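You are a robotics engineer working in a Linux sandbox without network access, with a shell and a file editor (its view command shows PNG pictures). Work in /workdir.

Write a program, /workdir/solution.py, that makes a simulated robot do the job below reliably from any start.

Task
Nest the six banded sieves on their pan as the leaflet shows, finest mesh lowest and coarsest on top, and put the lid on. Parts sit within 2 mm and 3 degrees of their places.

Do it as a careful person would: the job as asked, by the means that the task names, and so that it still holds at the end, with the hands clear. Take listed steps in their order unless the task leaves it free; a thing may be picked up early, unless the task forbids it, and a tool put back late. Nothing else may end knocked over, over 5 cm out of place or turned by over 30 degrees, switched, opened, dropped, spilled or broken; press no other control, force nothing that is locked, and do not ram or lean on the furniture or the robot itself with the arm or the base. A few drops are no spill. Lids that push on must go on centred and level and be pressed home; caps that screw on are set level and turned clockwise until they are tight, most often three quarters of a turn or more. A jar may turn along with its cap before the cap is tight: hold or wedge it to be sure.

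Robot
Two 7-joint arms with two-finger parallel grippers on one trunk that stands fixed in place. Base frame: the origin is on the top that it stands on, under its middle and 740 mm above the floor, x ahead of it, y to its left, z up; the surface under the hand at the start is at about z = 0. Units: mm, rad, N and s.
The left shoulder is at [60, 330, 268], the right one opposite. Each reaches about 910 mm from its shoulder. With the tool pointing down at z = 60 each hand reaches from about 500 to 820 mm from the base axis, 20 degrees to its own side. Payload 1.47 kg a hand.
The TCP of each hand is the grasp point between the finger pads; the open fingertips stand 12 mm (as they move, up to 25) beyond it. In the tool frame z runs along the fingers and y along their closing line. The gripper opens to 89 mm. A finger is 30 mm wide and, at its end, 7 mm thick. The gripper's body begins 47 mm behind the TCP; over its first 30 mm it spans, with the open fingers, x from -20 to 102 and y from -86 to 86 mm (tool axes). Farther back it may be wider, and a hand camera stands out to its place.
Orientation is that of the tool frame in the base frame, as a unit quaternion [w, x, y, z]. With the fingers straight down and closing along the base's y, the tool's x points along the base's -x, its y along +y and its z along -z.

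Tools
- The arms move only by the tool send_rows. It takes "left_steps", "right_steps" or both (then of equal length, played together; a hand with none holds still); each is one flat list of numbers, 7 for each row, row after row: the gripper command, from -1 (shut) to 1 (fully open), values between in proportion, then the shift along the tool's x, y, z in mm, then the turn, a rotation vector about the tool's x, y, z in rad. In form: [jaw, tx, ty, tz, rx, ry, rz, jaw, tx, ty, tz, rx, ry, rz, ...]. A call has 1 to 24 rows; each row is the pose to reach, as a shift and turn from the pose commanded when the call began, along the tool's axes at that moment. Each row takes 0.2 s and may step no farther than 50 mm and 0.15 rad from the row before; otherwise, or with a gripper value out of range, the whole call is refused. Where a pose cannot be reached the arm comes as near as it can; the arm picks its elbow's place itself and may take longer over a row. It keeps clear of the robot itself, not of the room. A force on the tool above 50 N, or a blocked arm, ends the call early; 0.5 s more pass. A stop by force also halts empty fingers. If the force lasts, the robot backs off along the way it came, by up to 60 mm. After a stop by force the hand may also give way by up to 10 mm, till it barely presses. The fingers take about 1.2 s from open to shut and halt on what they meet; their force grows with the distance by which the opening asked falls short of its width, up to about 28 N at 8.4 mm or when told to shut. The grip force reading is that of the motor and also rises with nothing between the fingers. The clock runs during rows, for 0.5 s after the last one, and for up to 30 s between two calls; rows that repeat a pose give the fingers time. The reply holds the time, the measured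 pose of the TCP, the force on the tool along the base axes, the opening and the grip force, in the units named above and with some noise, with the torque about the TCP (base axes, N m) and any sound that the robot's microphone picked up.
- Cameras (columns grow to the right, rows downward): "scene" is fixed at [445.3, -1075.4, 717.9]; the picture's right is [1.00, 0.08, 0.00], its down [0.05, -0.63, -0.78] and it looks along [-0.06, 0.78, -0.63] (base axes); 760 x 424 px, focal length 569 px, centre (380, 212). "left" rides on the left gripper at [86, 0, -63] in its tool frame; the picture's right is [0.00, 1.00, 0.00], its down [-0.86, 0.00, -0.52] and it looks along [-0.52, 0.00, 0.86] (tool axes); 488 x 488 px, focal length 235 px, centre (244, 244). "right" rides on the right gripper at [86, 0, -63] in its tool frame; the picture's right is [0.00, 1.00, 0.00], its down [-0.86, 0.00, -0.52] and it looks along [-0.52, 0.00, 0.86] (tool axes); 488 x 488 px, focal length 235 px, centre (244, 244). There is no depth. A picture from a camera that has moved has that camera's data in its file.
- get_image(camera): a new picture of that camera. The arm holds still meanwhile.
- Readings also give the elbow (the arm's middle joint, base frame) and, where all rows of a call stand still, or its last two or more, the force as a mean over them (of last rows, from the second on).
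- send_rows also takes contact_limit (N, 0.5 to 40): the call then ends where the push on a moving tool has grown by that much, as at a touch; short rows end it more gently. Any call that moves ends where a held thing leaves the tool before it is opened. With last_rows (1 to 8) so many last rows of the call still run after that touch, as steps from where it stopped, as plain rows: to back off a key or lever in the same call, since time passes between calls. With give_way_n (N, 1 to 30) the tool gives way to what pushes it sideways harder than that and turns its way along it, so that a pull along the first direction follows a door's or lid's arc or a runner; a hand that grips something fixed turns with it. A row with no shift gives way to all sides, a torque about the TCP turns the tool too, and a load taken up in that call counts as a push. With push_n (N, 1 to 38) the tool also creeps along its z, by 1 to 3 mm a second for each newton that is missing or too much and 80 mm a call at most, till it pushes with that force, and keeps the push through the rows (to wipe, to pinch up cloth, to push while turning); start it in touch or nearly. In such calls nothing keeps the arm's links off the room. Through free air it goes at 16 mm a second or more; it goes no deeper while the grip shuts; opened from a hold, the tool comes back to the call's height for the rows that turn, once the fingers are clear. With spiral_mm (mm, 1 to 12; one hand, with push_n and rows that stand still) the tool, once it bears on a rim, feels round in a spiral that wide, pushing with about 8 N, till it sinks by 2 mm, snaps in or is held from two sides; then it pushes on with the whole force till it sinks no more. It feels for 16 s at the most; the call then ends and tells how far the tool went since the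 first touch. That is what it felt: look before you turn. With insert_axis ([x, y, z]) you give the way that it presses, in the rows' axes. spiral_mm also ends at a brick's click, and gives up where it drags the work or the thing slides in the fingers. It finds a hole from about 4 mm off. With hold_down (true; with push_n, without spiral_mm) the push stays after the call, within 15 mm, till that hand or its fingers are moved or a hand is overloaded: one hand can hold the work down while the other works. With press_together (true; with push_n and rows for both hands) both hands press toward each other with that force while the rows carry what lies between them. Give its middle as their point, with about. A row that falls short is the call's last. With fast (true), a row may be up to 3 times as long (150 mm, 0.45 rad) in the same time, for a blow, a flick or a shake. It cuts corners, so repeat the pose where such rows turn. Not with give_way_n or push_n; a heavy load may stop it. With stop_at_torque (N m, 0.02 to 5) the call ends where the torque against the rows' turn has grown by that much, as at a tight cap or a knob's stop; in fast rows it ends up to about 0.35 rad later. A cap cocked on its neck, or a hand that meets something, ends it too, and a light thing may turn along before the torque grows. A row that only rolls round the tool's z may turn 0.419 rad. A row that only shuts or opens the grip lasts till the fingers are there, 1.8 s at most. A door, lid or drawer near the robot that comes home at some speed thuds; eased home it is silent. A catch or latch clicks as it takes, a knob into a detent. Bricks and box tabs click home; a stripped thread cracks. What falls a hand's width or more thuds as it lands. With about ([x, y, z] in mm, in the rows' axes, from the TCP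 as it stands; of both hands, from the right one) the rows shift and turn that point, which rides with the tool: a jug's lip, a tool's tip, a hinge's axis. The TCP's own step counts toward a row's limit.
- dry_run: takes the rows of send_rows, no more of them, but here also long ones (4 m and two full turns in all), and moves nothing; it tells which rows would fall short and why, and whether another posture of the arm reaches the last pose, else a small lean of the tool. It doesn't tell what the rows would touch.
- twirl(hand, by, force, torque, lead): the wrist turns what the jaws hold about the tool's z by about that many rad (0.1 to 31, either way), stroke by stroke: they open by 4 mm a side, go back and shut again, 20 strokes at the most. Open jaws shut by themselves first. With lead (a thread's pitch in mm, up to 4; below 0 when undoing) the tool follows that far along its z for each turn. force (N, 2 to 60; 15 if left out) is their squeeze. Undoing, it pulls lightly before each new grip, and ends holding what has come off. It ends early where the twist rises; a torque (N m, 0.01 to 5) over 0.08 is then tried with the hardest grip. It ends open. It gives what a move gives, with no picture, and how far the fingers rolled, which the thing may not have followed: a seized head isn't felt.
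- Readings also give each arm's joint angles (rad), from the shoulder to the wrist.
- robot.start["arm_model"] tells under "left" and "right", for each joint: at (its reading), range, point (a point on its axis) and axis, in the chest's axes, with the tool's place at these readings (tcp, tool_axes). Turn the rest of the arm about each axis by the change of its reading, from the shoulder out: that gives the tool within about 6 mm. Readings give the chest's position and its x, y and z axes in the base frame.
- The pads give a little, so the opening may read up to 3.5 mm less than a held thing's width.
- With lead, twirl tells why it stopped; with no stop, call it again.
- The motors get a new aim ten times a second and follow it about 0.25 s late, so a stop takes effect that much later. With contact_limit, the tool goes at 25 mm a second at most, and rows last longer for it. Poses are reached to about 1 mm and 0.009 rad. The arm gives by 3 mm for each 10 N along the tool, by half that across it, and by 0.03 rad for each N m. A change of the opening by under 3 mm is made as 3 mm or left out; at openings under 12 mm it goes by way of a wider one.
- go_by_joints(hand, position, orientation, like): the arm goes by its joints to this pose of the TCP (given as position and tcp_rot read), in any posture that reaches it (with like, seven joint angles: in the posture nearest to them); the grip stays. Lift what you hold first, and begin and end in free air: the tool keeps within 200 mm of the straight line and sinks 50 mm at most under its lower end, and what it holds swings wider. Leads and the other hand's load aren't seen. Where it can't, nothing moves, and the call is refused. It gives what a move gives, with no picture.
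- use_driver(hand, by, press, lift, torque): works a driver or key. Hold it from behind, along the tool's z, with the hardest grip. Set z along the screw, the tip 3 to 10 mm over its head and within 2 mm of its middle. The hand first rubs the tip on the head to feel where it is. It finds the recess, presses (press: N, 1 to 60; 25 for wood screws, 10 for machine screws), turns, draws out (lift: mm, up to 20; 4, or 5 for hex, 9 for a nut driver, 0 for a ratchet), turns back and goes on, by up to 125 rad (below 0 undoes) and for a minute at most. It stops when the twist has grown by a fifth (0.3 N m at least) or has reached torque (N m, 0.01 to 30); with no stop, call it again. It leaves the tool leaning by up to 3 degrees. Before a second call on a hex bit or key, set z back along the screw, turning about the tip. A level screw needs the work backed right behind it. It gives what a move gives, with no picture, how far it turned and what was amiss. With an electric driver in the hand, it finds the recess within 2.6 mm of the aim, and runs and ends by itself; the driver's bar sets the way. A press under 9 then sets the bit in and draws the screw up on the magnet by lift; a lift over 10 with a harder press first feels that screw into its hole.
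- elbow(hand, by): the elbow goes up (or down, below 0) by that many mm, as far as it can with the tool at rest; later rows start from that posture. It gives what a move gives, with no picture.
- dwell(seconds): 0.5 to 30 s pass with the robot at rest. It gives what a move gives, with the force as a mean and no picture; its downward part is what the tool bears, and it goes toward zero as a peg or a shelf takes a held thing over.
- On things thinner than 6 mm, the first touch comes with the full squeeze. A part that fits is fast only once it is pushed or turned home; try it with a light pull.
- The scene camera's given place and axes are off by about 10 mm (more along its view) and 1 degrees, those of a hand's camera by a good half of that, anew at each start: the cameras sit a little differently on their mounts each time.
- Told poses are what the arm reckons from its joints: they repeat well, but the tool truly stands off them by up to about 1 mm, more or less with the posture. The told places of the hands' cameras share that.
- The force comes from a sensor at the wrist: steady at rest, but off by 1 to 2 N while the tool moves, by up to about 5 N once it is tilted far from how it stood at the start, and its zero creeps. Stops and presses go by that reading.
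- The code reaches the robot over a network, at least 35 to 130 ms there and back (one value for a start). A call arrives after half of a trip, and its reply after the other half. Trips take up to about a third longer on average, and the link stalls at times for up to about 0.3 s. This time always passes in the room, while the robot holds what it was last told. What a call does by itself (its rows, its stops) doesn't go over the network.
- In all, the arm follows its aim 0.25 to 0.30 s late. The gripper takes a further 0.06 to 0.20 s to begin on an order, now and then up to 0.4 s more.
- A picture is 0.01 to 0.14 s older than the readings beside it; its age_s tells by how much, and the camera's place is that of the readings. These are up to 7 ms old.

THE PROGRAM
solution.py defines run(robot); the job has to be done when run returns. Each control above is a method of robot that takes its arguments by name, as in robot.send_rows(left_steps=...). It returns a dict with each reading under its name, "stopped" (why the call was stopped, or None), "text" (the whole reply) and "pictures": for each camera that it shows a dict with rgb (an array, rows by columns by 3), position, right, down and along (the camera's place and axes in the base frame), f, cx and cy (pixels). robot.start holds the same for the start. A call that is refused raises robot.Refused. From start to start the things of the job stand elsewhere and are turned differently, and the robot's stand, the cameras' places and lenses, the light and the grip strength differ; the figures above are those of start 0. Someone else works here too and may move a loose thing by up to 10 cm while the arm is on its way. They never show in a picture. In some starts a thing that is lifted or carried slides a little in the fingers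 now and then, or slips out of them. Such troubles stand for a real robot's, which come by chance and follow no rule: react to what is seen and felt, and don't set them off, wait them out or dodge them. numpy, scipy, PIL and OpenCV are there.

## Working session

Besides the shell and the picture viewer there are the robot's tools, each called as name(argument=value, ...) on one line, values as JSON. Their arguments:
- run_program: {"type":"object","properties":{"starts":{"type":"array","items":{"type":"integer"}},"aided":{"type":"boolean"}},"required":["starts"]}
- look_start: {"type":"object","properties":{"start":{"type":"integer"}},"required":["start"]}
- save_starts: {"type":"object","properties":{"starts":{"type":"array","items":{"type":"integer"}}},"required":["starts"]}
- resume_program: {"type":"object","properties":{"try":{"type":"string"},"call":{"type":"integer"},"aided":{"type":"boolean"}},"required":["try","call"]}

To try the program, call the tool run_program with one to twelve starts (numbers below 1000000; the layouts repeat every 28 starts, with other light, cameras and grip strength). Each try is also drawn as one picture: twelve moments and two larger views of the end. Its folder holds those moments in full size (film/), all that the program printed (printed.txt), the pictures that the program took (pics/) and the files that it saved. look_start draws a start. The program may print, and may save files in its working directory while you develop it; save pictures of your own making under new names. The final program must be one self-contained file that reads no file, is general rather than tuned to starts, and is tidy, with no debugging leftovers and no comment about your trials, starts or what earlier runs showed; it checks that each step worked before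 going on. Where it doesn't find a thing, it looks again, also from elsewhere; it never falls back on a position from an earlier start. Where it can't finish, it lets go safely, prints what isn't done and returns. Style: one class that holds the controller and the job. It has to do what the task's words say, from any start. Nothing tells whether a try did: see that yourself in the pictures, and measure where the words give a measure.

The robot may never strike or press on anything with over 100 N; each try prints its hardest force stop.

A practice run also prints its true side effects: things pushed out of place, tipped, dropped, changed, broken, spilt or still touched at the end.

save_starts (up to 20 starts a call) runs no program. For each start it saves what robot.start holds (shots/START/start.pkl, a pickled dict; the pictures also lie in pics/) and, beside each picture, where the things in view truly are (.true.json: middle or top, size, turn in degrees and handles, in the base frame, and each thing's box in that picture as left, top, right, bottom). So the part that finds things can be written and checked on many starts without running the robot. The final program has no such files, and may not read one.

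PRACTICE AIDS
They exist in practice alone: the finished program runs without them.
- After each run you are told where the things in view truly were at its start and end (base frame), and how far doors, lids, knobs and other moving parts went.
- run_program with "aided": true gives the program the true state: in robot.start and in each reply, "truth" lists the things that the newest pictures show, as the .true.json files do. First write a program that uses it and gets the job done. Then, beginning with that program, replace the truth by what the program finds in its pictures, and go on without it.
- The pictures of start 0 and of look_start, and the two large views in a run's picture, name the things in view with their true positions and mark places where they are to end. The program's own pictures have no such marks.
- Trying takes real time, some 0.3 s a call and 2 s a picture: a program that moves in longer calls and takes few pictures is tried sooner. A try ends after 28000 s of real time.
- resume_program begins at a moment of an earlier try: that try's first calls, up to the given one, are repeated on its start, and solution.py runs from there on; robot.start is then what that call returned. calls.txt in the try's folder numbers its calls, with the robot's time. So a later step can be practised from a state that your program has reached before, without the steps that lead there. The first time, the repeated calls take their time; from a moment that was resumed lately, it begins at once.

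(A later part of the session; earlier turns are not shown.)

```bash
cd /workdir; cat dev/util.py; grep -v '^ #' runs/006_start5/printed.txt | cut -c1-220 | head -150
```

```text
import numpy as np, cv2, pickle, json, glob
np.set_printoptions(precision=2, suppress=True, linewidth=160)
DEV=[0,1,2,3,4,5,6,7,9,10,11,12,13]
def start(i): return pickle.load(open(f'/workdir/shots/{i}/start.pkl','rb'))
def things(i):
    th={}
    for c in ['scene','left','right']:
        for t in json.load(open(f'/workdir/shots/{i}/pics/000_{c}.true.json'))['things']: th[t['name']]=t
    return th
def loadpic(f):
    p=json.load(open(f[:-4]+'.json')); p={k:(np.array(v) if isinstance(v,list) else v) for k,v in p.items()}
    p['rgb']=cv2.imread(f)[...,::-1].copy(); return p
def proj(p,X):
    d=np.asarray(X,float)-p['position']; z=d@p['along']
    return np.stack([p['cx']+p['f']*(d@p['right'])/z,p['cy']+p['f']*(d@p['down'])/z],-1)
def ray(p,u,v):
    d=p['along']+p['right']*(u-p['cx'])/p['f']+p['down']*(v-p['cy'])/p['f']; return d/np.linalg.norm(d)
def grid(ims,n):
    ims=list(ims)
    while len(ims)%n: ims.append(ims[0]*0)
    return np.vstack([np.hstack(ims[i:i+n]) for i in range(0,len(ims),n)])
    note lid c[ 370.47 -449.64   11.  ] tilt[0. 0.] seen 0.80 found 1.00 TRUE [376.0, -449.0, 17.0] tilt 0 err [-5.53 -0.64 -0.5 ]
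    note red c[ 432.96 -288.74   38.  ] tilt[0. 0.] seen 0.88 found 0.77 TRUE [428.0, -296.0, 19.0] tilt 0 err [4.96 7.26 0.  ]
    note green c[375.19 160.59  38.  ] tilt[0. 0.] seen 0.63 found 0.85 TRUE [370.0, 163.0, 19.0] tilt 0 err [ 5.19 -2.41  0.  ]
ROOM namespace(origin=array([517.34,  13.91,   0.  ]), back=array([ 1.  , -0.03,  0.  ]), across=array([-0.03, -1.  ,  0.  ]), score=np.float64(0.7057798167771181)) namespace(normal=array([ 1., -0.,  0.]), distance=np.fl
    note black c[209.55 112.7   38.  ] tilt[0. 0.] seen 1.00 found 0.62 TRUE [214.0, 116.0, 19.0] tilt 0 err [-4.45 -3.3   0.  ]
    note yellow c[ 285.3  -179.17   38.  ] tilt[0. 0.] seen 1.00 found 0.69 TRUE [290.0, -180.0, 19.0] tilt 0 err [-4.7   0.83  0.  ]
    note blue c[398.43 -24.18  38.  ] tilt[0. 0.] seen 1.00 found 0.92 TRUE [405.0, -28.0, 19.0] tilt 0 err [-6.57  3.82  0.  ]
    note pan c[273.09 -52.55  30.  ] tilt[0. 0.] seen 1.00 found 0.56 TRUE [275.0, -50.0, 15.0] tilt 0 err [-1.91 -2.55  0.  ]
    note white c[ 232.76 -363.04   38.  ] tilt[0. 0.] seen 1.00 found 0.56 TRUE [235.0, -361.0, 19.0] tilt 0 err [-2.24 -2.04  0.  ]
PLAN red ('left', array([  0. , -50.3,   2. ]), np.float64(2.4), np.float64(2.9), 70) 0.1s
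    mount left [-0.81 -0.74 -7.01] [ 0.33 -0.06 -0.01] [('yellow', 0.5), ('blue', 0.2), ('pan', 0.5), ('white', 0.2), ('red', 0.0), ('yellow', 0.7), ('blue', 0.1), ('pan', 1.0), ('yellow', 0.6), ('pan', 0.4), ('yellow', 
PLAN red ('left', array([ 0. , 50.3,  2. ]), np.float64(2.4), np.float64(2.6), 70) 0.1s
    note red c[ 428.16 -295.16   38.19] tilt[-0.6   0.11] seen 0.89 found 0.87 TRUE [428.0, -296.0, 19.0] tilt 0 err [0.36 0.81 0.2 ]
    note red c[ 428.17 -295.03   37.68] tilt[-0.56  0.04] seen 0.81 found 0.82 TRUE [428.0, -296.0, 19.0] tilt 0 err [ 0.36  0.96 -0.32]
    held red c[274.36 -50.52 108.7 ] tilt[0.61 0.47] seen 0.00 found 0.00 TRUE [275.0, -50.0, 91.0] tilt 1 err [-0.84 -0.68 -1.3 ]
      in tool [-0.61 49.78  3.39] [ 0.51 -0.79]
    note pan c[274.9  -49.91  30.06] tilt[-0.03  0.01] seen 0.40 found 0.76 TRUE [275.0, -50.0, 15.0] tilt 0 err [-0.09  0.09  0.06]
    held red c[274.93 -49.69  92.22] tilt[0.2 0.2] seen 0.00 found 0.00 TRUE [275.0, -50.0, 75.0] tilt 1 err [-0.14  0.24 -1.78]
      in tool [-0.46 49.51  3.53] [ 0.48 -0.9 ]
    note pan c[275.21 -49.73  30.09] tilt[-0.06  0.02] seen 0.33 found 0.85 TRUE [275.0, -50.0, 15.0] tilt 0 err [0.22 0.27 0.09]
    release red c[275.46 -49.99  58.75] tilt[-0.27  0.17] seen 0.00 found 0.00 TRUE [275.0, -50.0, 75.0] tilt 1 err [  0.55  -0.04 -35.25]
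    note red c[275.88 -49.77  60.87] tilt[-0.76 -0.1 ] seen 0.88 found 0.86 TRUE [276.0, -50.0, 42.0] tilt 0 err [ 0.13  0.26 -0.13]
PLAN blue ('left', array([ 0. , 50.3,  2. ]), np.float64(2.5), np.float64(1.7), 70) 0.2s
    note blue c[404.82 -28.    38.23] tilt[-0.15  0.31] seen 0.89 found 0.99 TRUE [405.0, -28.0, 19.0] tilt 0 err [-0.13 -0.1   0.23]
    note blue c[404.78 -27.89  38.32] tilt[-0.13  0.18] seen 0.81 found 0.92 TRUE [405.0, -28.0, 19.0] tilt 0 err [-0.17  0.05  0.32]
    held blue c[276.35 -48.89 137.78] tilt[-0.05  0.39] seen 0.00 found 0.00 TRUE [277.0, -49.0, 120.0] tilt 0 err [-0.64 -0.02 -1.22]
      in tool [ 0.18 49.78  4.01] [-0.21 -0.05]
    note red c[276.21 -49.95  60.8 ] tilt[-0.74 -0.1 ] seen 0.39 found 1.00 TRUE [276.0, -50.0, 42.0] tilt 0 err [ 0.46  0.08 -0.2 ]
    held blue c[276.21 -50.28 121.97] tilt[ 0.09 -0.03] seen 0.00 found 0.00 TRUE [277.0, -51.0, 104.0] tilt 1 err [-0.82  0.73 -1.03]
      in tool [-0.23 49.65  4.02] [-0.24 -0.28]
    note red c[276.13 -49.66  60.74] tilt[-0.73 -0.1 ] seen 0.32 found 1.00 TRUE [276.0, -50.0, 42.0] tilt 0 err [ 0.37  0.37 -0.26]
    release blue c[276.32 -50.    90.72] tilt[0.06 0.22] seen 0.00 found 0.00 TRUE [277.0, -51.0, 104.0] tilt 1 err [ -0.7    0.93 -32.28]
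    note blue c[275.88 -50.2   91.38] tilt[-1.57 -0.14] seen 0.89 found 0.98 TRUE [276.0, -50.0, 73.0] tilt 1 err [ 0.4  -0.16 -0.61]
PLAN yellow ('left', array([  0. , -50.3,   2. ]), np.float64(2.4), np.float64(1.4), 70) 0.2s
    note yellow c[ 289.67 -180.37   38.21] tilt[0.03 0.47] seen 0.88 found 0.88 TRUE [290.0, -180.0, 19.0] tilt 0 err [-0.34 -0.52  0.21]
    note yellow c[ 289.61 -180.26   37.89] tilt[0.03 0.55] seen 0.81 found 0.79 TRUE [290.0, -180.0, 19.0] tilt 0 err [-0.4  -0.44 -0.11]
    held yellow c[276.03 -50.27 168.45] tilt[0.08 0.01] seen 0.00 found 0.00 TRUE [276.0, -51.0, 150.0] tilt 1 err [ 0.01  0.73 -0.55]
      in tool [ -0.21 -49.9    3.6 ] [-0.08 -0.01]
    note blue c[275.64 -50.    91.44] tilt[-1.55 -0.13] seen 0.38 found 1.00 TRUE [276.0, -50.0, 73.0] tilt 1 err [ 0.15  0.04 -0.55]
    held yellow c[275.26 -50.27 151.88] tilt[-0.08 -0.08] seen 0.00 found 0.00 TRUE [275.0, -51.0, 134.0] tilt 1 err [ 0.29  0.76 -1.12]
      in tool [ -0.32 -50.51   3.46] [-0.04  0.17]
    note blue c[275.92 -49.84  91.5 ] tilt[-1.55 -0.12] seen 0.31 found 1.00 TRUE [276.0, -50.0, 73.0] tilt 1 err [ 0.43  0.2  -0.49]
    release yellow c[276.34 -49.74 120.92] tilt[-0.49 -0.08] seen 0.00 found 0.00 TRUE [275.0, -51.0, 134.0] tilt 1 err [  1.5    1.29 -32.08]
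    note yellow c[275.12 -50.8  121.82] tilt[-0.74  0.25] seen 0.89 found 0.73 TRUE [276.0, -51.0, 103.0] tilt 1 err [-0.63  0.12 -0.18]
PLAN green ('left', array([  0. , -50.3,   2. ]), np.float64(1.4), np.float64(1.4), 70) 0.2s
    note green c[369.97 163.48  37.65] tilt[-0.26  0.27] seen 0.86 found 1.00 TRUE [370.0, 163.0, 19.0] tilt 0 err [ 0.05  0.39 -0.35]
    note green c[369.85 163.33  37.57] tilt[-0.17  0.25] seen 0.81 found 0.96 TRUE [370.0, 163.0, 19.0] tilt 0 err [-0.09  0.25 -0.43]
    held green c[275.6  -50.45 198.08] tilt[-0.13  0.22] seen 0.00 found 0.00 TRUE [275.0, -51.0, 181.0] tilt 0 err [ 0.65  0.48 -1.92]
      in tool [  0.29 -50.38   3.44] [-0.18  0.14]
    note yellow c[275.06 -50.88 121.79] tilt[-0.73  0.35] seen 0.38 found 0.57 TRUE [276.0, -51.0, 103.0] tilt 1 err [-0.7   0.01 -0.21]
    held green c[276.01 -50.98 182.19] tilt[-0.25  0.21] seen 0.00 found 0.00 TRUE [276.0, -52.0, 165.0] tilt 0 err [ 0.1   0.96 -1.81]
      in tool [  0.54 -50.72   3.33] [-0.22  0.26]
    note yellow c[275.3  -51.03 121.75] tilt[-0.73  0.44] seen 0.32 found 0.52 TRUE [276.0, -51.0, 103.0] tilt 1 err [-0.45 -0.18 -0.25]
    release green c[275.3  -51.45 150.98] tilt[-0.1  -0.18] seen 0.00 found 0.00 TRUE [276.0, -52.0, 165.0] tilt 0 err [ -0.66   0.61 -33.02]
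    note green c[274.3  -51.83 152.22] tilt[-0.17  0.17] seen 0.89 found 0.97 TRUE [275.0, -52.0, 133.0] tilt 0 err [-0.64  0.12  0.22]
PLAN white ('left', array([ 0. , 50.3,  2. ]), np.float64(5.5), np.float64(1.4), 70) 0.2s
    note white c[ 234.64 -361.43   37.86] tilt[-0.06  0.14] seen 0.89 found 1.00 TRUE [235.0, -361.0, 19.0] tilt 0 err [-0.34 -0.47 -0.14]
    note white c[ 234.9  -361.26   37.58] tilt[-0.03  0.3 ] seen 0.81 found 0.96 TRUE [235.0, -361.0, 19.0] tilt 0 err [-0.09 -0.36 -0.41]
    held white c[273.42 -50.89 228.27] tilt[-0.03  0.35] seen 0.00 found 0.00 TRUE [274.0, -51.0, 211.0] tilt 0 err [-0.57 -0.01 -1.73]
      in tool [-1.03 50.12  3.48] [-0.18 -0.25]
    note green c[274.7  -51.83 152.21] tilt[-0.18  0.16] seen 0.40 found 1.00 TRUE [275.0, -52.0, 133.0] tilt 0 err [-0.24  0.12  0.21]
    held white c[275.33 -51.83 212.51] tilt[-0.04 -0.32] seen 0.00 found 0.00 TRUE [276.0, -52.0, 195.0] tilt 1 err [-0.65  0.27 -1.49]
      in tool [-0.75 50.07  3.23] [-0.23 -0.19]
    note green c[274.76 -51.88 152.18] tilt[-0.18  0.14] seen 0.32 found 1.00 TRUE [275.0, -52.0, 133.0] tilt 0 err [-0.18  0.07  0.18]
    release white c[275.83 -52.24 182.69] tilt[ 0.06 -0.11] seen 0.00 found 0.00 TRUE [276.0, -52.0, 195.0] tilt 1 err [ -0.19  -0.21 -31.31]
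    note white c[274.8  -51.44 182.41] tilt[-1.3   0.04] seen 0.89 found 1.00 TRUE [275.0, -52.0, 164.0] tilt 1 err [ 0.24  0.55 -0.59]
PLAN black ('left', array([ 0. , 50.3,  2. ]), np.float64(1.7), np.float64(1.4), 70) 0.3s
    note black c[213.76 116.55  37.69] tilt[-0.13  0.11] seen 0.88 found 0.99 TRUE [214.0, 116.0, 19.0] tilt 0 err [-0.2   0.51 -0.31]
    note black c[213.94 116.32  37.55] tilt[-0.18  0.25] seen 0.81 found 0.95 TRUE [214.0, 116.0, 19.0] tilt 0 err [-0.    0.24 -0.45]
    held black c[275.32 -51.35 259.36] tilt[0.26 0.33] seen 0.00 found 0.00 TRUE [276.0, -52.0, 242.0] tilt 1 err [-0.76  0.54 -1.64]
      in tool [-0.09 49.62  2.84] [-0.22 -0.36]
    note white c[274.7  -51.7  182.39] tilt[-1.32  0.03] seen 0.39 found 1.00 TRUE [275.0, -52.0, 164.0] tilt 1 err [ 0.13  0.29 -0.6 ]
    held black c[274.49 -51.58 242.25] tilt[0.33 0.47] seen 0.00 found 0.00 TRUE [275.0, -52.0, 225.0] tilt 1 err [-0.62  0.26 -1.75]
      in tool [-0.13 49.54  2.95] [-0.33 -0.47]
    note white c[274.83 -51.73 182.39] tilt[-1.32  0.03] seen 0.33 found 1.00 TRUE [275.0, -52.0, 164.0] tilt 1 err [ 0.27  0.26 -0.61]
Trying again: the black part caught on the rim.
    held black c[274.42 -51.95 260.08] tilt[0.55 0.28] seen 0.00 found 0.00 TRUE [275.0, -52.0, 242.0] tilt 1 err [-0.76 -0.04 -0.92]
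      in tool [-0.3  49.66  2.65] [-0.17 -0.45]
    note white c[274.63 -51.77 182.45] tilt[-1.34  0.04] seen 0.39 found 1.00 TRUE [275.0, -52.0, 164.0] tilt 1 err [ 0.08  0.22 -0.54]
    held black c[274.81 -51.58 242.48] tilt[-0.17 -0.11] seen 0.00 found 0.00 TRUE [275.0, -52.0, 225.0] tilt 1 err [-0.13  0.45 -1.52]
      in tool [-0.13 49.85  2.91] [-0.11 -0.26]
    note white c[274.88 -51.74 182.47] tilt[-1.35  0.05] seen 0.32 found 1.00 TRUE [275.0, -52.0, 164.0] tilt 1 err [ 0.33  0.24 -0.53]
    release black c[275.14 -51.85 212.71] tilt[0.17 0.61] seen 0.00 found 0.00 TRUE [275.0, -52.0, 225.0] tilt 1 err [  0.08  -0.06 -31.29]
    note black c[274.56 -51.82 213.51] tilt[-0.44  0.51] seen 0.89 found 1.00 TRUE [275.0, -52.0, 195.0] tilt 1 err [-0.29  0.01 -0.49]
PLAN black ('left', array([  0. , -50.3,   2. ]), np.float64(1.4), np.float64(1.4), 70) 0.2s
    note black c[274.6  -52.01 213.73] tilt[-0.61  0.54] seen 0.90 found 0.96 TRUE [275.0, -52.0, 195.0] tilt 1 err [-0.2  -0.19 -0.27]
    note black c[274.55 -51.8  213.82] tilt[-0.48  0.5 ] seen 0.81 found 0.92 TRUE [275.0, -52.0, 195.0] tilt 1 err [-0.3   0.03 -0.18]
    held black c[273.82 -51.62 259.37] tilt[-0.28 -0.13] seen 0.00 found 0.00 TRUE [274.0, -52.0, 242.0] tilt 0 err [-0.09  0.42 -1.63]
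      in tool [ -0.18 -49.84   2.95] [0.21 0.18]
    note white c[273.66 -51.83 182.49] tilt[-1.32  0.06] seen 0.39 found 1.00 TRUE [274.0, -52.0, 164.0] tilt 0 err [ 0.1   0.15 -0.51]
    held black c[274.04 -51.54 241.4 ] tilt[-0.37 -0.27] seen 0.00 found 0.00 TRUE [274.0, -52.0, 224.0] tilt 1 err [ 0.17  0.55 -1.6 ]
      in tool [ -0.32 -49.72   2.92] [0.19 0.53]
    note white c[273.8  -51.67 182.51] tilt[-1.31  0.06] seen 0.32 found 1.00 TRUE [274.0, -52.0, 164.0] tilt 0 err [ 0.23  0.31 -0.49]
    release black c[274.02 -51.45 212.06] tilt[ 0.08 -0.03] seen 0.00 found 0.00 TRUE [274.0, -52.0, 224.0] tilt 1 err [ -0.01   0.56 -30.94]
    note black c[273.59 -51.83 213.73] tilt[0.14 0.38] seen 0.88 found 0.96 TRUE [274.0, -52.0, 195.0] tilt 0 err [-0.46  0.05 -0.27]
PLAN black ('left', array([  0. , -50.3,   2. ]), np.float64(1.4), np.float64(1.4), 70) 0.2s
    note black c[273.53 -51.71 213.76] tilt[0.19 0.45] seen 0.88 found 0.96 TRUE [274.0, -52.0, 195.0] tilt 0 err [-0.53  0.14 -0.24]
    note black c[273.67 -51.66 213.43] tilt[0.39 0.45] seen 0.81 found 0.89 TRUE [274.0, -52.0, 195.0] tilt 0 err [-0.46  0.19 -0.57]
    held black c[273.1  -51.02 258.44] tilt[-0.61 -0.47] seen 0.00 found 0.00 TRUE [273.0, -52.0, 241.0] tilt 1 err [ 0.31  1.13 -1.56]
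      in tool [ -0.5  -49.83   3.3 ] [0.25 0.58]
    note white c[273.19 -51.95 182.53] tilt[-1.28  0.07] seen 0.39 found 1.00 TRUE [274.0, -52.0, 164.0] tilt 0 err [-0.39  0.03 -0.47]
    held black c[273.4  -51.76 242.2 ] tilt[-0.03 -0.2 ] seen 0.00 found 0.00 TRUE [273.0, -53.0, 225.0] tilt 1 err [ 0.42  1.3  -1.8 ]
      in tool [ -0.49 -49.77   3.  ] [0.15 0.67]
    note white c[273.36 -52.   182.51] tilt[-1.27  0.06] seen 0.33 found 1.00 TRUE [274.0, -52.0, 164.0] tilt 0 err [-0.22 -0.02 -0.49]
    release black c[273.31 -51.87 212.07] tilt[-0.06 -0.04] seen 0.00 found 0.00 TRUE [273.0, -53.0, 225.0] tilt 1 err [  0.33   1.14 -31.93]
    note black c[272.87 -52.19 213.39] tilt[0.3  0.28] seen 0.89 found 0.96 TRUE [273.0, -52.0, 195.0] tilt 0 err [-0.23 -0.29 -0.61]
PLAN black ('left', array([  0. , -50.3,   2. ]), np.float64(1.4), np.float64(1.4), 70) 0.2s
    note black c[272.95 -52.37 213.34] tilt[0.34 0.41] seen 0.89 found 0.95 TRUE [273.0, -52.0, 195.0] tilt 0 err [-0.17 -0.51 -0.65]
    note black c[273.18 -52.07 213.41] tilt[0.53 0.31] seen 0.81 found 0.92 TRUE [273.0, -52.0, 195.0] tilt 0 err [ 0.   -0.18 -0.59]
    held black c[272.97 -51.59 259.04] tilt[-0.49  0.05] seen 0.00 found 0.00 TRUE [273.0, -52.0, 241.0] tilt 0 err [ 0.14  0.39 -0.96]
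      in tool [ -0.29 -49.63   2.78] [-0.15  0.54]
    note white c[273.29 -51.88 182.51] tilt[-1.25  0.06] seen 0.39 found 1.00 TRUE [274.0, -52.0, 163.0] tilt 1 err [-0.3   0.1   0.51]
    held black c[273.06 -51.5  242.04] tilt[-0.12 -0.04] seen 0.00 found 0.00 TRUE [273.0, -52.0, 225.0] tilt 1 err [ 0.1   0.52 -1.96]
      in tool [ -0.4  -49.89   2.88] [-0.06  0.45]
    note white c[273.43 -51.96 182.46] tilt[-1.24  0.05] seen 0.33 found 1.00 TRUE [274.0, -52.0, 163.0] tilt 1 err [-0.16  0.02  0.47]
    release black c[273.57 -51.79 211.91] tilt[-0.25 -0.23] seen 0.00 found 0.00 TRUE [273.0, -52.0, 225.0] tilt 1 err [  0.66   0.29 -32.09]
    note black c[272.75 -52.38 213.42] tilt[-0.31 -0.38] seen 0.89 found 0.96 TRUE [273.0, -52.0, 195.0] tilt 1 err [-0.15 -0.25 -0.58]
PLAN black ('left', array([  0. , -50.3,   2. ]), np.float64(1.4), np.float64(1.4), 70) 0.2s
    note black c[272.76 -52.42 213.31] tilt[-0.34 -0.35] seen 0.88 found 0.96 TRUE [273.0, -52.0, 195.0] tilt 1 err [-0.13 -0.3  -0.69]
    note black c[272.67 -52.32 213.28] tilt[-0.2  -0.29] seen 0.81 found 0.90 TRUE [273.0, -52.0, 195.0] tilt 1 err [-0.26 -0.22 -0.72]
    held black c[273.   -51.66 258.38] tilt[-0.41 -0.38] seen 0.00 found 0.00 TRUE [273.0, -52.0, 241.0] tilt 1 err [ 0.14  0.46 -1.62]
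      in tool [ -0.55 -49.82   3.57] [0.31 0.45]
    note white c[272.79 -51.4  182.41] tilt[-1.22  0.03] seen 0.38 found 1.00 TRUE [273.0, -51.0, 163.0] tilt 1 err [ 0.2  -0.41  0.41]
    held black c[272.43 -51.41 241.7 ] tilt[-0.24 -0.13] seen 0.00 found 0.00 TRUE [272.0, -52.0, 224.0] tilt 1 err [ 0.51  0.63 -1.3 ]
      in tool [ -0.3  -49.8    3.75] [0.11 0.77]
    note white c[272.91 -51.8  182.35] tilt[-1.22  0.02] seen 0.32 found 1.00 TRUE [273.0, -51.0, 163.0] tilt 1 err [ 0.31 -0.81  0.36]
    release black c[273.28 -51.25 211.5 ] tilt[0.05 0.09] seen 0.00 found 0.00 TRUE [272.0, -52.0, 224.0] tilt 1 err [  1.26   0.72 -31.5 ]
    note black c[272.62 -51.68 213.41] tilt[ 0.17 -0.08] seen 0.89 found 0.96 TRUE [273.0, -52.0, 195.0] tilt 1 err [-0.44  0.35 -0.59]
PLAN black ('left', array([  0. , -50.3,   2. ]), np.float64(1.4), np.float64(1.4), 70) 0.2s
    note black c[272.36 -51.7  213.55] tilt[ 0.22 -0.02] seen 0.89 found 0.95 TRUE [273.0, -52.0, 195.0] tilt 1 err [-0.71  0.31 -0.45]
    note black c[272.7  -51.56 213.36] tilt[ 0.35 -0.02] seen 0.81 found 0.90 TRUE [273.0, -52.0, 195.0] tilt 1 err [-0.41  0.45 -0.64]
    held black c[272.29 -51.19 258.69] tilt[-0.45 -0.42] seen 0.00 found 0.00 TRUE [272.0, -52.0, 241.0] tilt 1 err [ 0.44  0.95 -1.31]
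      in tool [ -0.37 -49.67   3.39] [0.18 0.47]
    note white c[272.73 -51.59 182.32] tilt[-1.21  0.01] seen 0.39 found 1.00 TRUE [273.0, -51.0, 163.0] tilt 1 err [ 0.13 -0.59  0.32]
    held black c[272.07 -51.92 242.01] tilt[-0.03  0.25] seen 0.00 found 0.00 TRUE [272.0, -53.0, 224.0] tilt 1 err [ 0.08  1.   -0.99]
      in tool [ -0.66 -49.78   3.28] [0.08 0.42]
    note white c[272.83 -51.41 182.28] tilt[-1.2 -0. ] seen 0.30 found 1.00 TRUE [273.0, -51.0, 163.0] tilt 1 err [ 0.22 -0.41  0.29]
    release black c[272.86 -51.09 212.19] tilt[ 0.05 -0.23] seen 0.00 found 0.00 TRUE [272.0, -53.0, 224.0] tilt 1 err [  0.84   1.98 -30.81]
    note black c[272.44 -51.8  213.46] tilt[ 0.02 -0.2 ] seen 0.88 found 0.95 TRUE [273.0, -52.0, 195.0] tilt 1 err [-0.57  0.27 -0.54]
PLAN black ('left', array([  0. , -50.3,   2. ]), np.float64(1.4), np.float64(1.4), 70) 0.2s
    note black c[272.41 -52.18 213.52] tilt[ 0.06 -0.2 ] seen 0.88 found 0.97 TRUE [273.0, -52.0, 195.0] tilt 1 err [-0.6  -0.11 -0.48]
    note black c[272.31 -51.85 213.52] tilt[ 0.21 -0.13] seen 0.81 found 0.91 TRUE [273.0, -52.0, 195.0] tilt 1 err [-0.76  0.19 -0.48]
    held black c[272.11 -51.03 258.02] tilt[-0.55 -0.19] seen 0.00 found 0.00 TRUE [272.0, -52.0, 241.0] tilt 1 err [ 0.29  1.03 -1.98]
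      in tool [ -0.73 -50.06   4.33] [-0.1   0.65]
    note white c[272.63 -51.42 182.3 ] tilt[-1.18  0.  ] seen 0.38 found 1.00 TRUE [273.0, -52.0, 163.0] tilt 1 err [0.02 0.58 0.3 ]
    held black c[272.55 -51.42 241.72] tilt[0.07 0.07] seen 0.00 found 0.00 TRUE [272.0, -52.0, 224.0] tilt 1 err [ 0.53  0.56 -1.28]
      in tool [ -0.47 -49.96   3.93] [-0.16  0.55]
    note white c[272.67 -51.46 182.3 ] tilt[-1.17  0.  ] seen 0.32 found 1.00 TRUE [273.0, -52.0, 163.0] tilt 1 err [0.06 0.54 0.3 ]
    release black c[273.07 -51.42 211.91] tilt[-0.18  0.11] seen 0.00 found 0.00 TRUE [272.0, -52.0, 224.0] tilt 1 err [  1.13   0.54 -31.09]
    note black c[272.22 -51.87 213.34] tilt[0.03 0.19] seen 0.89 found 0.97 TRUE [273.0, -52.0, 195.0] tilt 0 err [-0.79  0.06 -0.66]
```

```bash
cd /workdir; grep -v '^ #' runs/006_start13/printed.txt | cut -c1-220 | head -120
```

```text
    note white c[ 197.43 -559.06   38.  ] tilt[0. 0.] seen 0.84 found 0.72 TRUE [209.0, -552.0, 19.0] tilt 0 err [-11.57  -7.06   0.  ]
    note yellow c[ 242.9  -415.17   38.  ] tilt[0. 0.] seen 1.00 found 0.58 TRUE [256.0, -404.0, 19.0] tilt 0 err [-13.1  -11.17   0.  ]
ROOM namespace(origin=array([ 538.74, -152.09,    0.  ]), back=array([ 1.  , -0.08,  0.  ]), across=array([-0.08, -1.  ,  0.  ]), score=np.float64(0.730092094701437)) namespace(normal=array([ 1.  , -0.02,  0.  ]), distan
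    note pan c[ 273.66 -236.83   30.  ] tilt[0. 0.] seen 1.00 found 0.52 TRUE [275.0, -250.0, 15.0] tilt 0 err [-1.34 13.17  0.  ]
    note blue c[126.28  12.8   38.  ] tilt[0. 0.] seen 1.00 found 0.47 TRUE [127.0, 3.0, 19.0] tilt 0 err [-0.72  9.8   0.  ]
    note yellow c[ 255.41 -386.79   38.  ] tilt[0. 0.] seen 0.60 found 0.56 TRUE [256.0, -404.0, 19.0] tilt 0 err [-0.59 17.21  0.  ]
    note green c[327.51  -2.76  38.  ] tilt[0. 0.] seen 1.00 found 0.51 TRUE [338.0, -4.0, 19.0] tilt 0 err [-10.49   1.24   0.  ]
    note black c[ 397.76 -152.     38.  ] tilt[0. 0.] seen 0.68 found 0.53 TRUE [409.0, -155.0, 19.0] tilt 0 err [-11.24   3.     0.  ]
    note red c[ 409.85 -372.87   38.  ] tilt[0. 0.] seen 1.00 found 0.51 TRUE [421.0, -382.0, 19.0] tilt 0 err [-11.15   9.13   0.  ]
    note pan c[ 283.23 -261.83   30.  ] tilt[0. 0.] seen 1.00 found 0.56 TRUE [275.0, -250.0, 15.0] tilt 0 err [  8.23 -11.83   0.  ]
    note blue c[141.09 -16.75  38.  ] tilt[0. 0.] seen 1.00 found 0.50 TRUE [127.0, 3.0, 19.0] tilt 0 err [ 14.09 -19.75   0.  ]
    note green c[346.21 -24.12  38.  ] tilt[0. 0.] seen 1.00 found 0.53 TRUE [338.0, -4.0, 19.0] tilt 0 err [  8.21 -20.12   0.  ]
    note yellow c[ 263.8  -412.26   38.  ] tilt[0. 0.] seen 1.00 found 0.62 TRUE [256.0, -404.0, 19.0] tilt 0 err [ 7.8  -8.26  0.  ]
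    note lid c[ 527.12 -544.83   11.  ] tilt[0. 0.] seen 1.00 found 1.00 TRUE [534.0, -557.0, 17.0] tilt 0 err [-6.88 12.17 -0.5 ]
PLAN red ('right', array([  0. , -50.3,   2. ]), np.float64(1.4), np.float64(2.0), 70) 0.1s
    mount right [ 2.78  6.92 -0.13] [-0.51  0.06 -0.03] [('yellow', 0.4), ('pan', 0.5), ('red', 0.3), ('white', 0.4), ('yellow', 0.3), ('pan', 0.2), ('yellow', 0.6), ('yellow', 0.9), ('yellow', 0.5)]
PLAN red ('right', array([  0. , -50.3,   2. ]), np.float64(1.8), np.float64(2.0), 70) 0.1s
    note red c[ 421.05 -382.64   37.65] tilt[-0.28  0.05] seen 0.86 found 0.88 TRUE [421.0, -382.0, 19.0] tilt 0 err [ 0.14 -0.65 -0.35]
    note red c[ 421.01 -382.67   37.18] tilt[-0.42  0.12] seen 0.79 found 0.85 TRUE [421.0, -382.0, 19.0] tilt 0 err [ 0.15 -0.71 -0.82]
    held red c[ 275.03 -251.3   108.53] tilt[ 0.29 -0.26] seen 0.00 found 0.00 TRUE [275.0, -251.0, 91.0] tilt 0 err [-0.07 -0.22 -1.47]
      in tool [ -0.58 -49.98   2.99] [0.13 0.24]
    note pan c[ 275.17 -249.91   30.02] tilt[0. 0.] seen 0.37 found 0.68 TRUE [275.0, -250.0, 15.0] tilt 0 err [0.17 0.09 0.02]
    held red c[ 275.25 -250.22   92.02] tilt[0.11 0.2 ] seen 0.00 found 0.00 TRUE [276.0, -250.0, 75.0] tilt 1 err [-0.79 -0.29 -1.98]
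      in tool [ -0.76 -50.1    3.37] [0.15 0.35]
    note pan c[ 275.26 -249.99   30.04] tilt[-0.01  0.02] seen 0.30 found 0.65 TRUE [275.0, -250.0, 15.0] tilt 0 err [0.26 0.   0.04]
    release red c[ 274.87 -250.41   58.81] tilt[-0.29 -0.03] seen 0.00 found 0.00 TRUE [276.0, -250.0, 75.0] tilt 1 err [ -1.03  -0.4  -35.18]
    note red c[ 275.33 -250.23   60.24] tilt[-0.49  0.2 ] seen 0.85 found 0.91 TRUE [275.0, -250.0, 42.0] tilt 1 err [ 0.49 -0.3  -0.76]
PLAN blue ('right', array([  0. , -50.3,   2. ]), np.float64(7.6), np.float64(1.7), 70) 0.2s
    note blue c[127.5    3.17  38.  ] tilt[0. 0.] seen 1.00 found 0.84 TRUE [127.0, 3.0, 19.0] tilt 0 err [0.5  0.17 0.  ]
Trying again: the blue part isn't where it was.
PLAN blue ('right', array([  0. , -50.3,   2. ]), np.float64(2.9), np.float64(1.7), 30) 0.1s
    note blue c[126.99   3.16  37.61] tilt[-0.17 -0.12] seen 0.85 found 0.92 TRUE [127.0, 3.0, 19.0] tilt 0 err [ 0.05  0.21 -0.39]
    note blue c[127.07   3.32  37.4 ] tilt[-0.07 -0.25] seen 0.79 found 0.85 TRUE [127.0, 3.0, 19.0] tilt 0 err [ 0.09  0.41 -0.6 ]
    held blue c[ 275.03 -251.3   139.53] tilt[-0.03 -0.43] seen 0.00 found 0.00 TRUE [275.0, -251.0, 122.0] tilt 0 err [ 0.04 -0.16 -1.47]
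      in tool [ -0.75 -49.94   2.56] [-0.3   0.15]
    note red c[ 275.31 -250.32   60.24] tilt[-0.48  0.19] seen 0.37 found 0.97 TRUE [275.0, -250.0, 42.0] tilt 1 err [ 0.47 -0.39 -0.76]
    held blue c[ 275.29 -250.38  122.03] tilt[-0.07  0.29] seen 0.00 found 0.00 TRUE [276.0, -251.0, 105.0] tilt 1 err [-0.68  0.53 -1.97]
      in tool [ -0.8  -49.94   2.25] [-0.38  0.14]
    note red c[ 275.32 -250.23   60.25] tilt[-0.49  0.19] seen 0.30 found 0.99 TRUE [275.0, -250.0, 42.0] tilt 1 err [ 0.48 -0.29 -0.75]
    release blue c[ 275.99 -250.05   90.74] tilt[ 0.07 -0.28] seen 0.00 found 0.00 TRUE [276.0, -251.0, 105.0] tilt 1 err [ -0.04   1.04 -33.26]
    note blue c[ 274.93 -250.04   91.06] tilt[-1.47  0.3 ] seen 0.85 found 1.00 TRUE [275.0, -250.0, 73.0] tilt 1 err [ 0.42 -0.14 -0.93]
PLAN yellow ('right', array([  0. , -50.3,   2. ]), np.float64(2.5), np.float64(1.6), 70) 0.1s
    note yellow c[ 256.21 -403.9    37.88] tilt[-0.57  0.07] seen 0.87 found 0.97 TRUE [256.0, -404.0, 19.0] tilt 0 err [ 0.4   0.07 -0.12]
    note yellow c[ 256.29 -404.14   37.46] tilt[-0.51  0.01] seen 0.78 found 0.79 TRUE [256.0, -404.0, 19.0] tilt 0 err [ 0.46 -0.14 -0.54]
    held yellow c[ 276.03 -249.17  169.22] tilt[0.09 0.01] seen 0.00 found 0.00 TRUE [276.0, -249.0, 151.0] tilt 0 err [-0.   -0.18 -0.78]
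      in tool [  1.34 -49.87   2.86] [ 0.17 -0.12]
    note blue c[ 274.9 -250.    91.1] tilt[-1.47  0.29] seen 0.34 found 1.00 TRUE [275.0, -250.0, 73.0] tilt 1 err [ 0.39 -0.1  -0.9 ]
    held yellow c[ 274.6  -250.67  152.24] tilt[ 0.13 -0.23] seen 0.00 found 0.00 TRUE [275.0, -250.0, 134.0] tilt 0 err [-0.45 -0.6  -0.76]
      in tool [  1.11 -49.66   2.64] [-0.02  0.03]
    note blue c[ 274.98 -250.28   91.13] tilt[-1.48  0.29] seen 0.29 found 1.00 TRUE [275.0, -250.0, 73.0] tilt 1 err [ 0.47 -0.38 -0.86]
    release yellow c[ 275.99 -250.29  121.56] tilt[0.21 0.09] seen 0.00 found 0.00 TRUE [275.0, -250.0, 134.0] tilt 0 err [  0.92  -0.31 -31.44]
    note yellow c[ 274.35 -249.85  121.08] tilt[-1.42  0.03] seen 0.87 found 0.77 TRUE [275.0, -250.0, 103.0] tilt 1 err [-0.18  0.14 -0.91]
PLAN green ('right', array([ 0. , 50.3,  2. ]), np.float64(1.9), np.float64(1.4), 70) 0.2s
    note green c[337.77  -4.55  38.  ] tilt[0. 0.] seen 0.90 found 0.99 TRUE [338.0, -4.0, 19.0] tilt 0 err [-0.23 -0.55  0.  ]
Trying again: the green part isn't where it was.
PLAN green ('right', array([ 0. , 50.3,  2. ]), np.float64(1.4), np.float64(1.4), 70) 0.2s
    note green c[337.8   -4.49  37.68] tilt[-0.13 -0.28] seen 0.85 found 1.00 TRUE [338.0, -4.0, 19.0] tilt 0 err [-0.16 -0.4  -0.32]
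    note green c[337.66  -4.54  37.59] tilt[-0.24 -0.35] seen 0.79 found 0.92 TRUE [338.0, -4.0, 19.0] tilt 0 err [-0.26 -0.43 -0.41]
    held green c[ 274.44 -249.17  199.44] tilt[-0.56  0.58] seen 0.00 found 0.00 TRUE [274.0, -249.0, 182.0] tilt 1 err [ 0.63 -0.36 -1.56]
      in tool [ 0.11 49.7   2.34] [-0.28 -0.92]
Trying again: the stack isn't where it was.
    note yellow c[ 274.41 -245.56   38.  ] tilt[0. 0.] seen 0.53 found 0.56 TRUE [275.0, -250.0, 103.0] tilt 1 err [ -0.59   4.44 -84.  ]
    held green c[ 273.96 -245.34  199.65] tilt[-0.7   0.59] seen 0.00 found 0.00 TRUE [274.0, -245.0, 182.0] tilt 1 err [ 0.19 -0.54 -1.35]
      in tool [-0.32 49.64  2.75] [-0.31 -0.86]
    note yellow c[ 276.19 -248.39   38.  ] tilt[0.01 0.04] seen 0.53 found 0.45 TRUE [275.0, -250.0, 103.0] tilt 1 err [  1.18   1.59 -84.  ]
    held green c[ 276.55 -249.01  181.47] tilt[-0.33  0.48] seen 0.00 found 0.00 TRUE [276.0, -248.0, 164.0] tilt 1 err [ 0.66 -1.17 -1.53]
      in tool [-0.03 49.8   2.85] [-0.31 -1.36]
    note yellow c[ 276.61 -248.36   38.  ] tilt[0.03 0.09] seen 0.51 found 0.54 TRUE [275.0, -250.0, 103.0] tilt 1 err [  1.6    1.61 -84.  ]
    release green c[ 276.59 -248.7   152.2 ] tilt[-0.41  0.34] seen 0.00 found 0.00 TRUE [276.0, -248.0, 164.0] tilt 1 err [  0.72  -0.81 -30.8 ]
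    note green c[ 273.82 -249.55  151.81] tilt[-1.13 -1.06] seen 0.87 found 0.91 TRUE [274.0, -249.0, 133.0] tilt 2 err [ 0.19 -0.2  -0.19]
PLAN green ('right', array([  0. , -50.3,   2. ]), np.float64(1.4), np.float64(1.4), 70) 0.2s
    note green c[ 273.76 -249.56  151.27] tilt[-1.33 -0.93] seen 0.86 found 1.00 TRUE [274.0, -249.0, 133.0] tilt 2 err [ 0.2  -0.25 -0.72]
    note green c[ 274.09 -249.48  151.47] tilt[-1.65 -0.87] seen 0.79 found 0.87 TRUE [274.0, -249.0, 133.0] tilt 2 err [ 0.64 -0.19 -0.52]
    held green c[ 277.76 -248.29  199.06] tilt[-0.12 -1.07] seen 0.00 found 0.00 TRUE [278.0, -248.0, 182.0] tilt 1 err [-0.2   0.06 -1.94]
      in tool [  1.38 -50.16   3.04] [-0.3   1.03]
Trying again: the stack isn't where it was.
    note yellow c[ 274.3  -250.54  120.  ] tilt[0. 0.] seen 1.00 found 0.59 TRUE [275.0, -249.0, 103.0] tilt 1 err [-0.7  -1.54 -2.  ]
    held green c[ 273.69 -251.09  199.69] tilt[-0.19 -0.57] seen 0.00 found 0.00 TRUE [274.0, -251.0, 182.0] tilt 1 err [-0.25  0.1  -1.31]
      in tool [  1.11 -50.21   3.01] [-0.29  0.64]
Trying again: the stack isn't where it was.
    note yellow c[ 274.4  -250.49  120.  ] tilt[0. 0.] seen 1.00 found 0.56 TRUE [275.0, -249.0, 103.0] tilt 1 err [-0.6  -1.49 -2.  ]
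    held green c[ 274.28 -250.11  194.46] tilt[-0.4  -1.18] seen 0.00 found 0.00 TRUE [275.0, -251.0, 177.0] tilt 0 err [-0.59  1.28 -1.53]
      in tool [  1.16 -50.44   8.65] [-0.7   0.97]
Trying again: the stack isn't where it was.
    note yellow c[ 274.28 -250.55  120.  ] tilt[0. 0.] seen 1.00 found 0.56 TRUE [275.0, -249.0, 103.0] tilt 1 err [-0.72 -1.55 -2.  ]
    held green c[ 274.13 -251.37  195.59] tilt[-0.7   0.25] seen 0.00 found 0.00 TRUE [274.0, -251.0, 178.0] tilt 1 err [ 0.36 -0.45 -1.41]
      in tool [  1.09 -49.86  12.31] [-0.66 -0.14]
Trying again: the stack isn't where it was.
    note yellow c[ 274.22 -250.74  120.  ] tilt[0. 0.] seen 1.00 found 0.55 TRUE [275.0, -249.0, 103.0] tilt 1 err [-0.78 -1.74 -2.  ]
    held green c[ 274.42 -251.04  196.51] tilt[-0.96  0.34] seen 0.00 found 0.00 TRUE [274.0, -251.0, 178.0] tilt 1 err [ 0.74 -0.15 -0.49]
      in tool [  1.27 -49.58  15.6 ] [-0.99 -0.63]
Trying again: the stack isn't where it was.
Not done: green, white, black, lid not on the stack.
```

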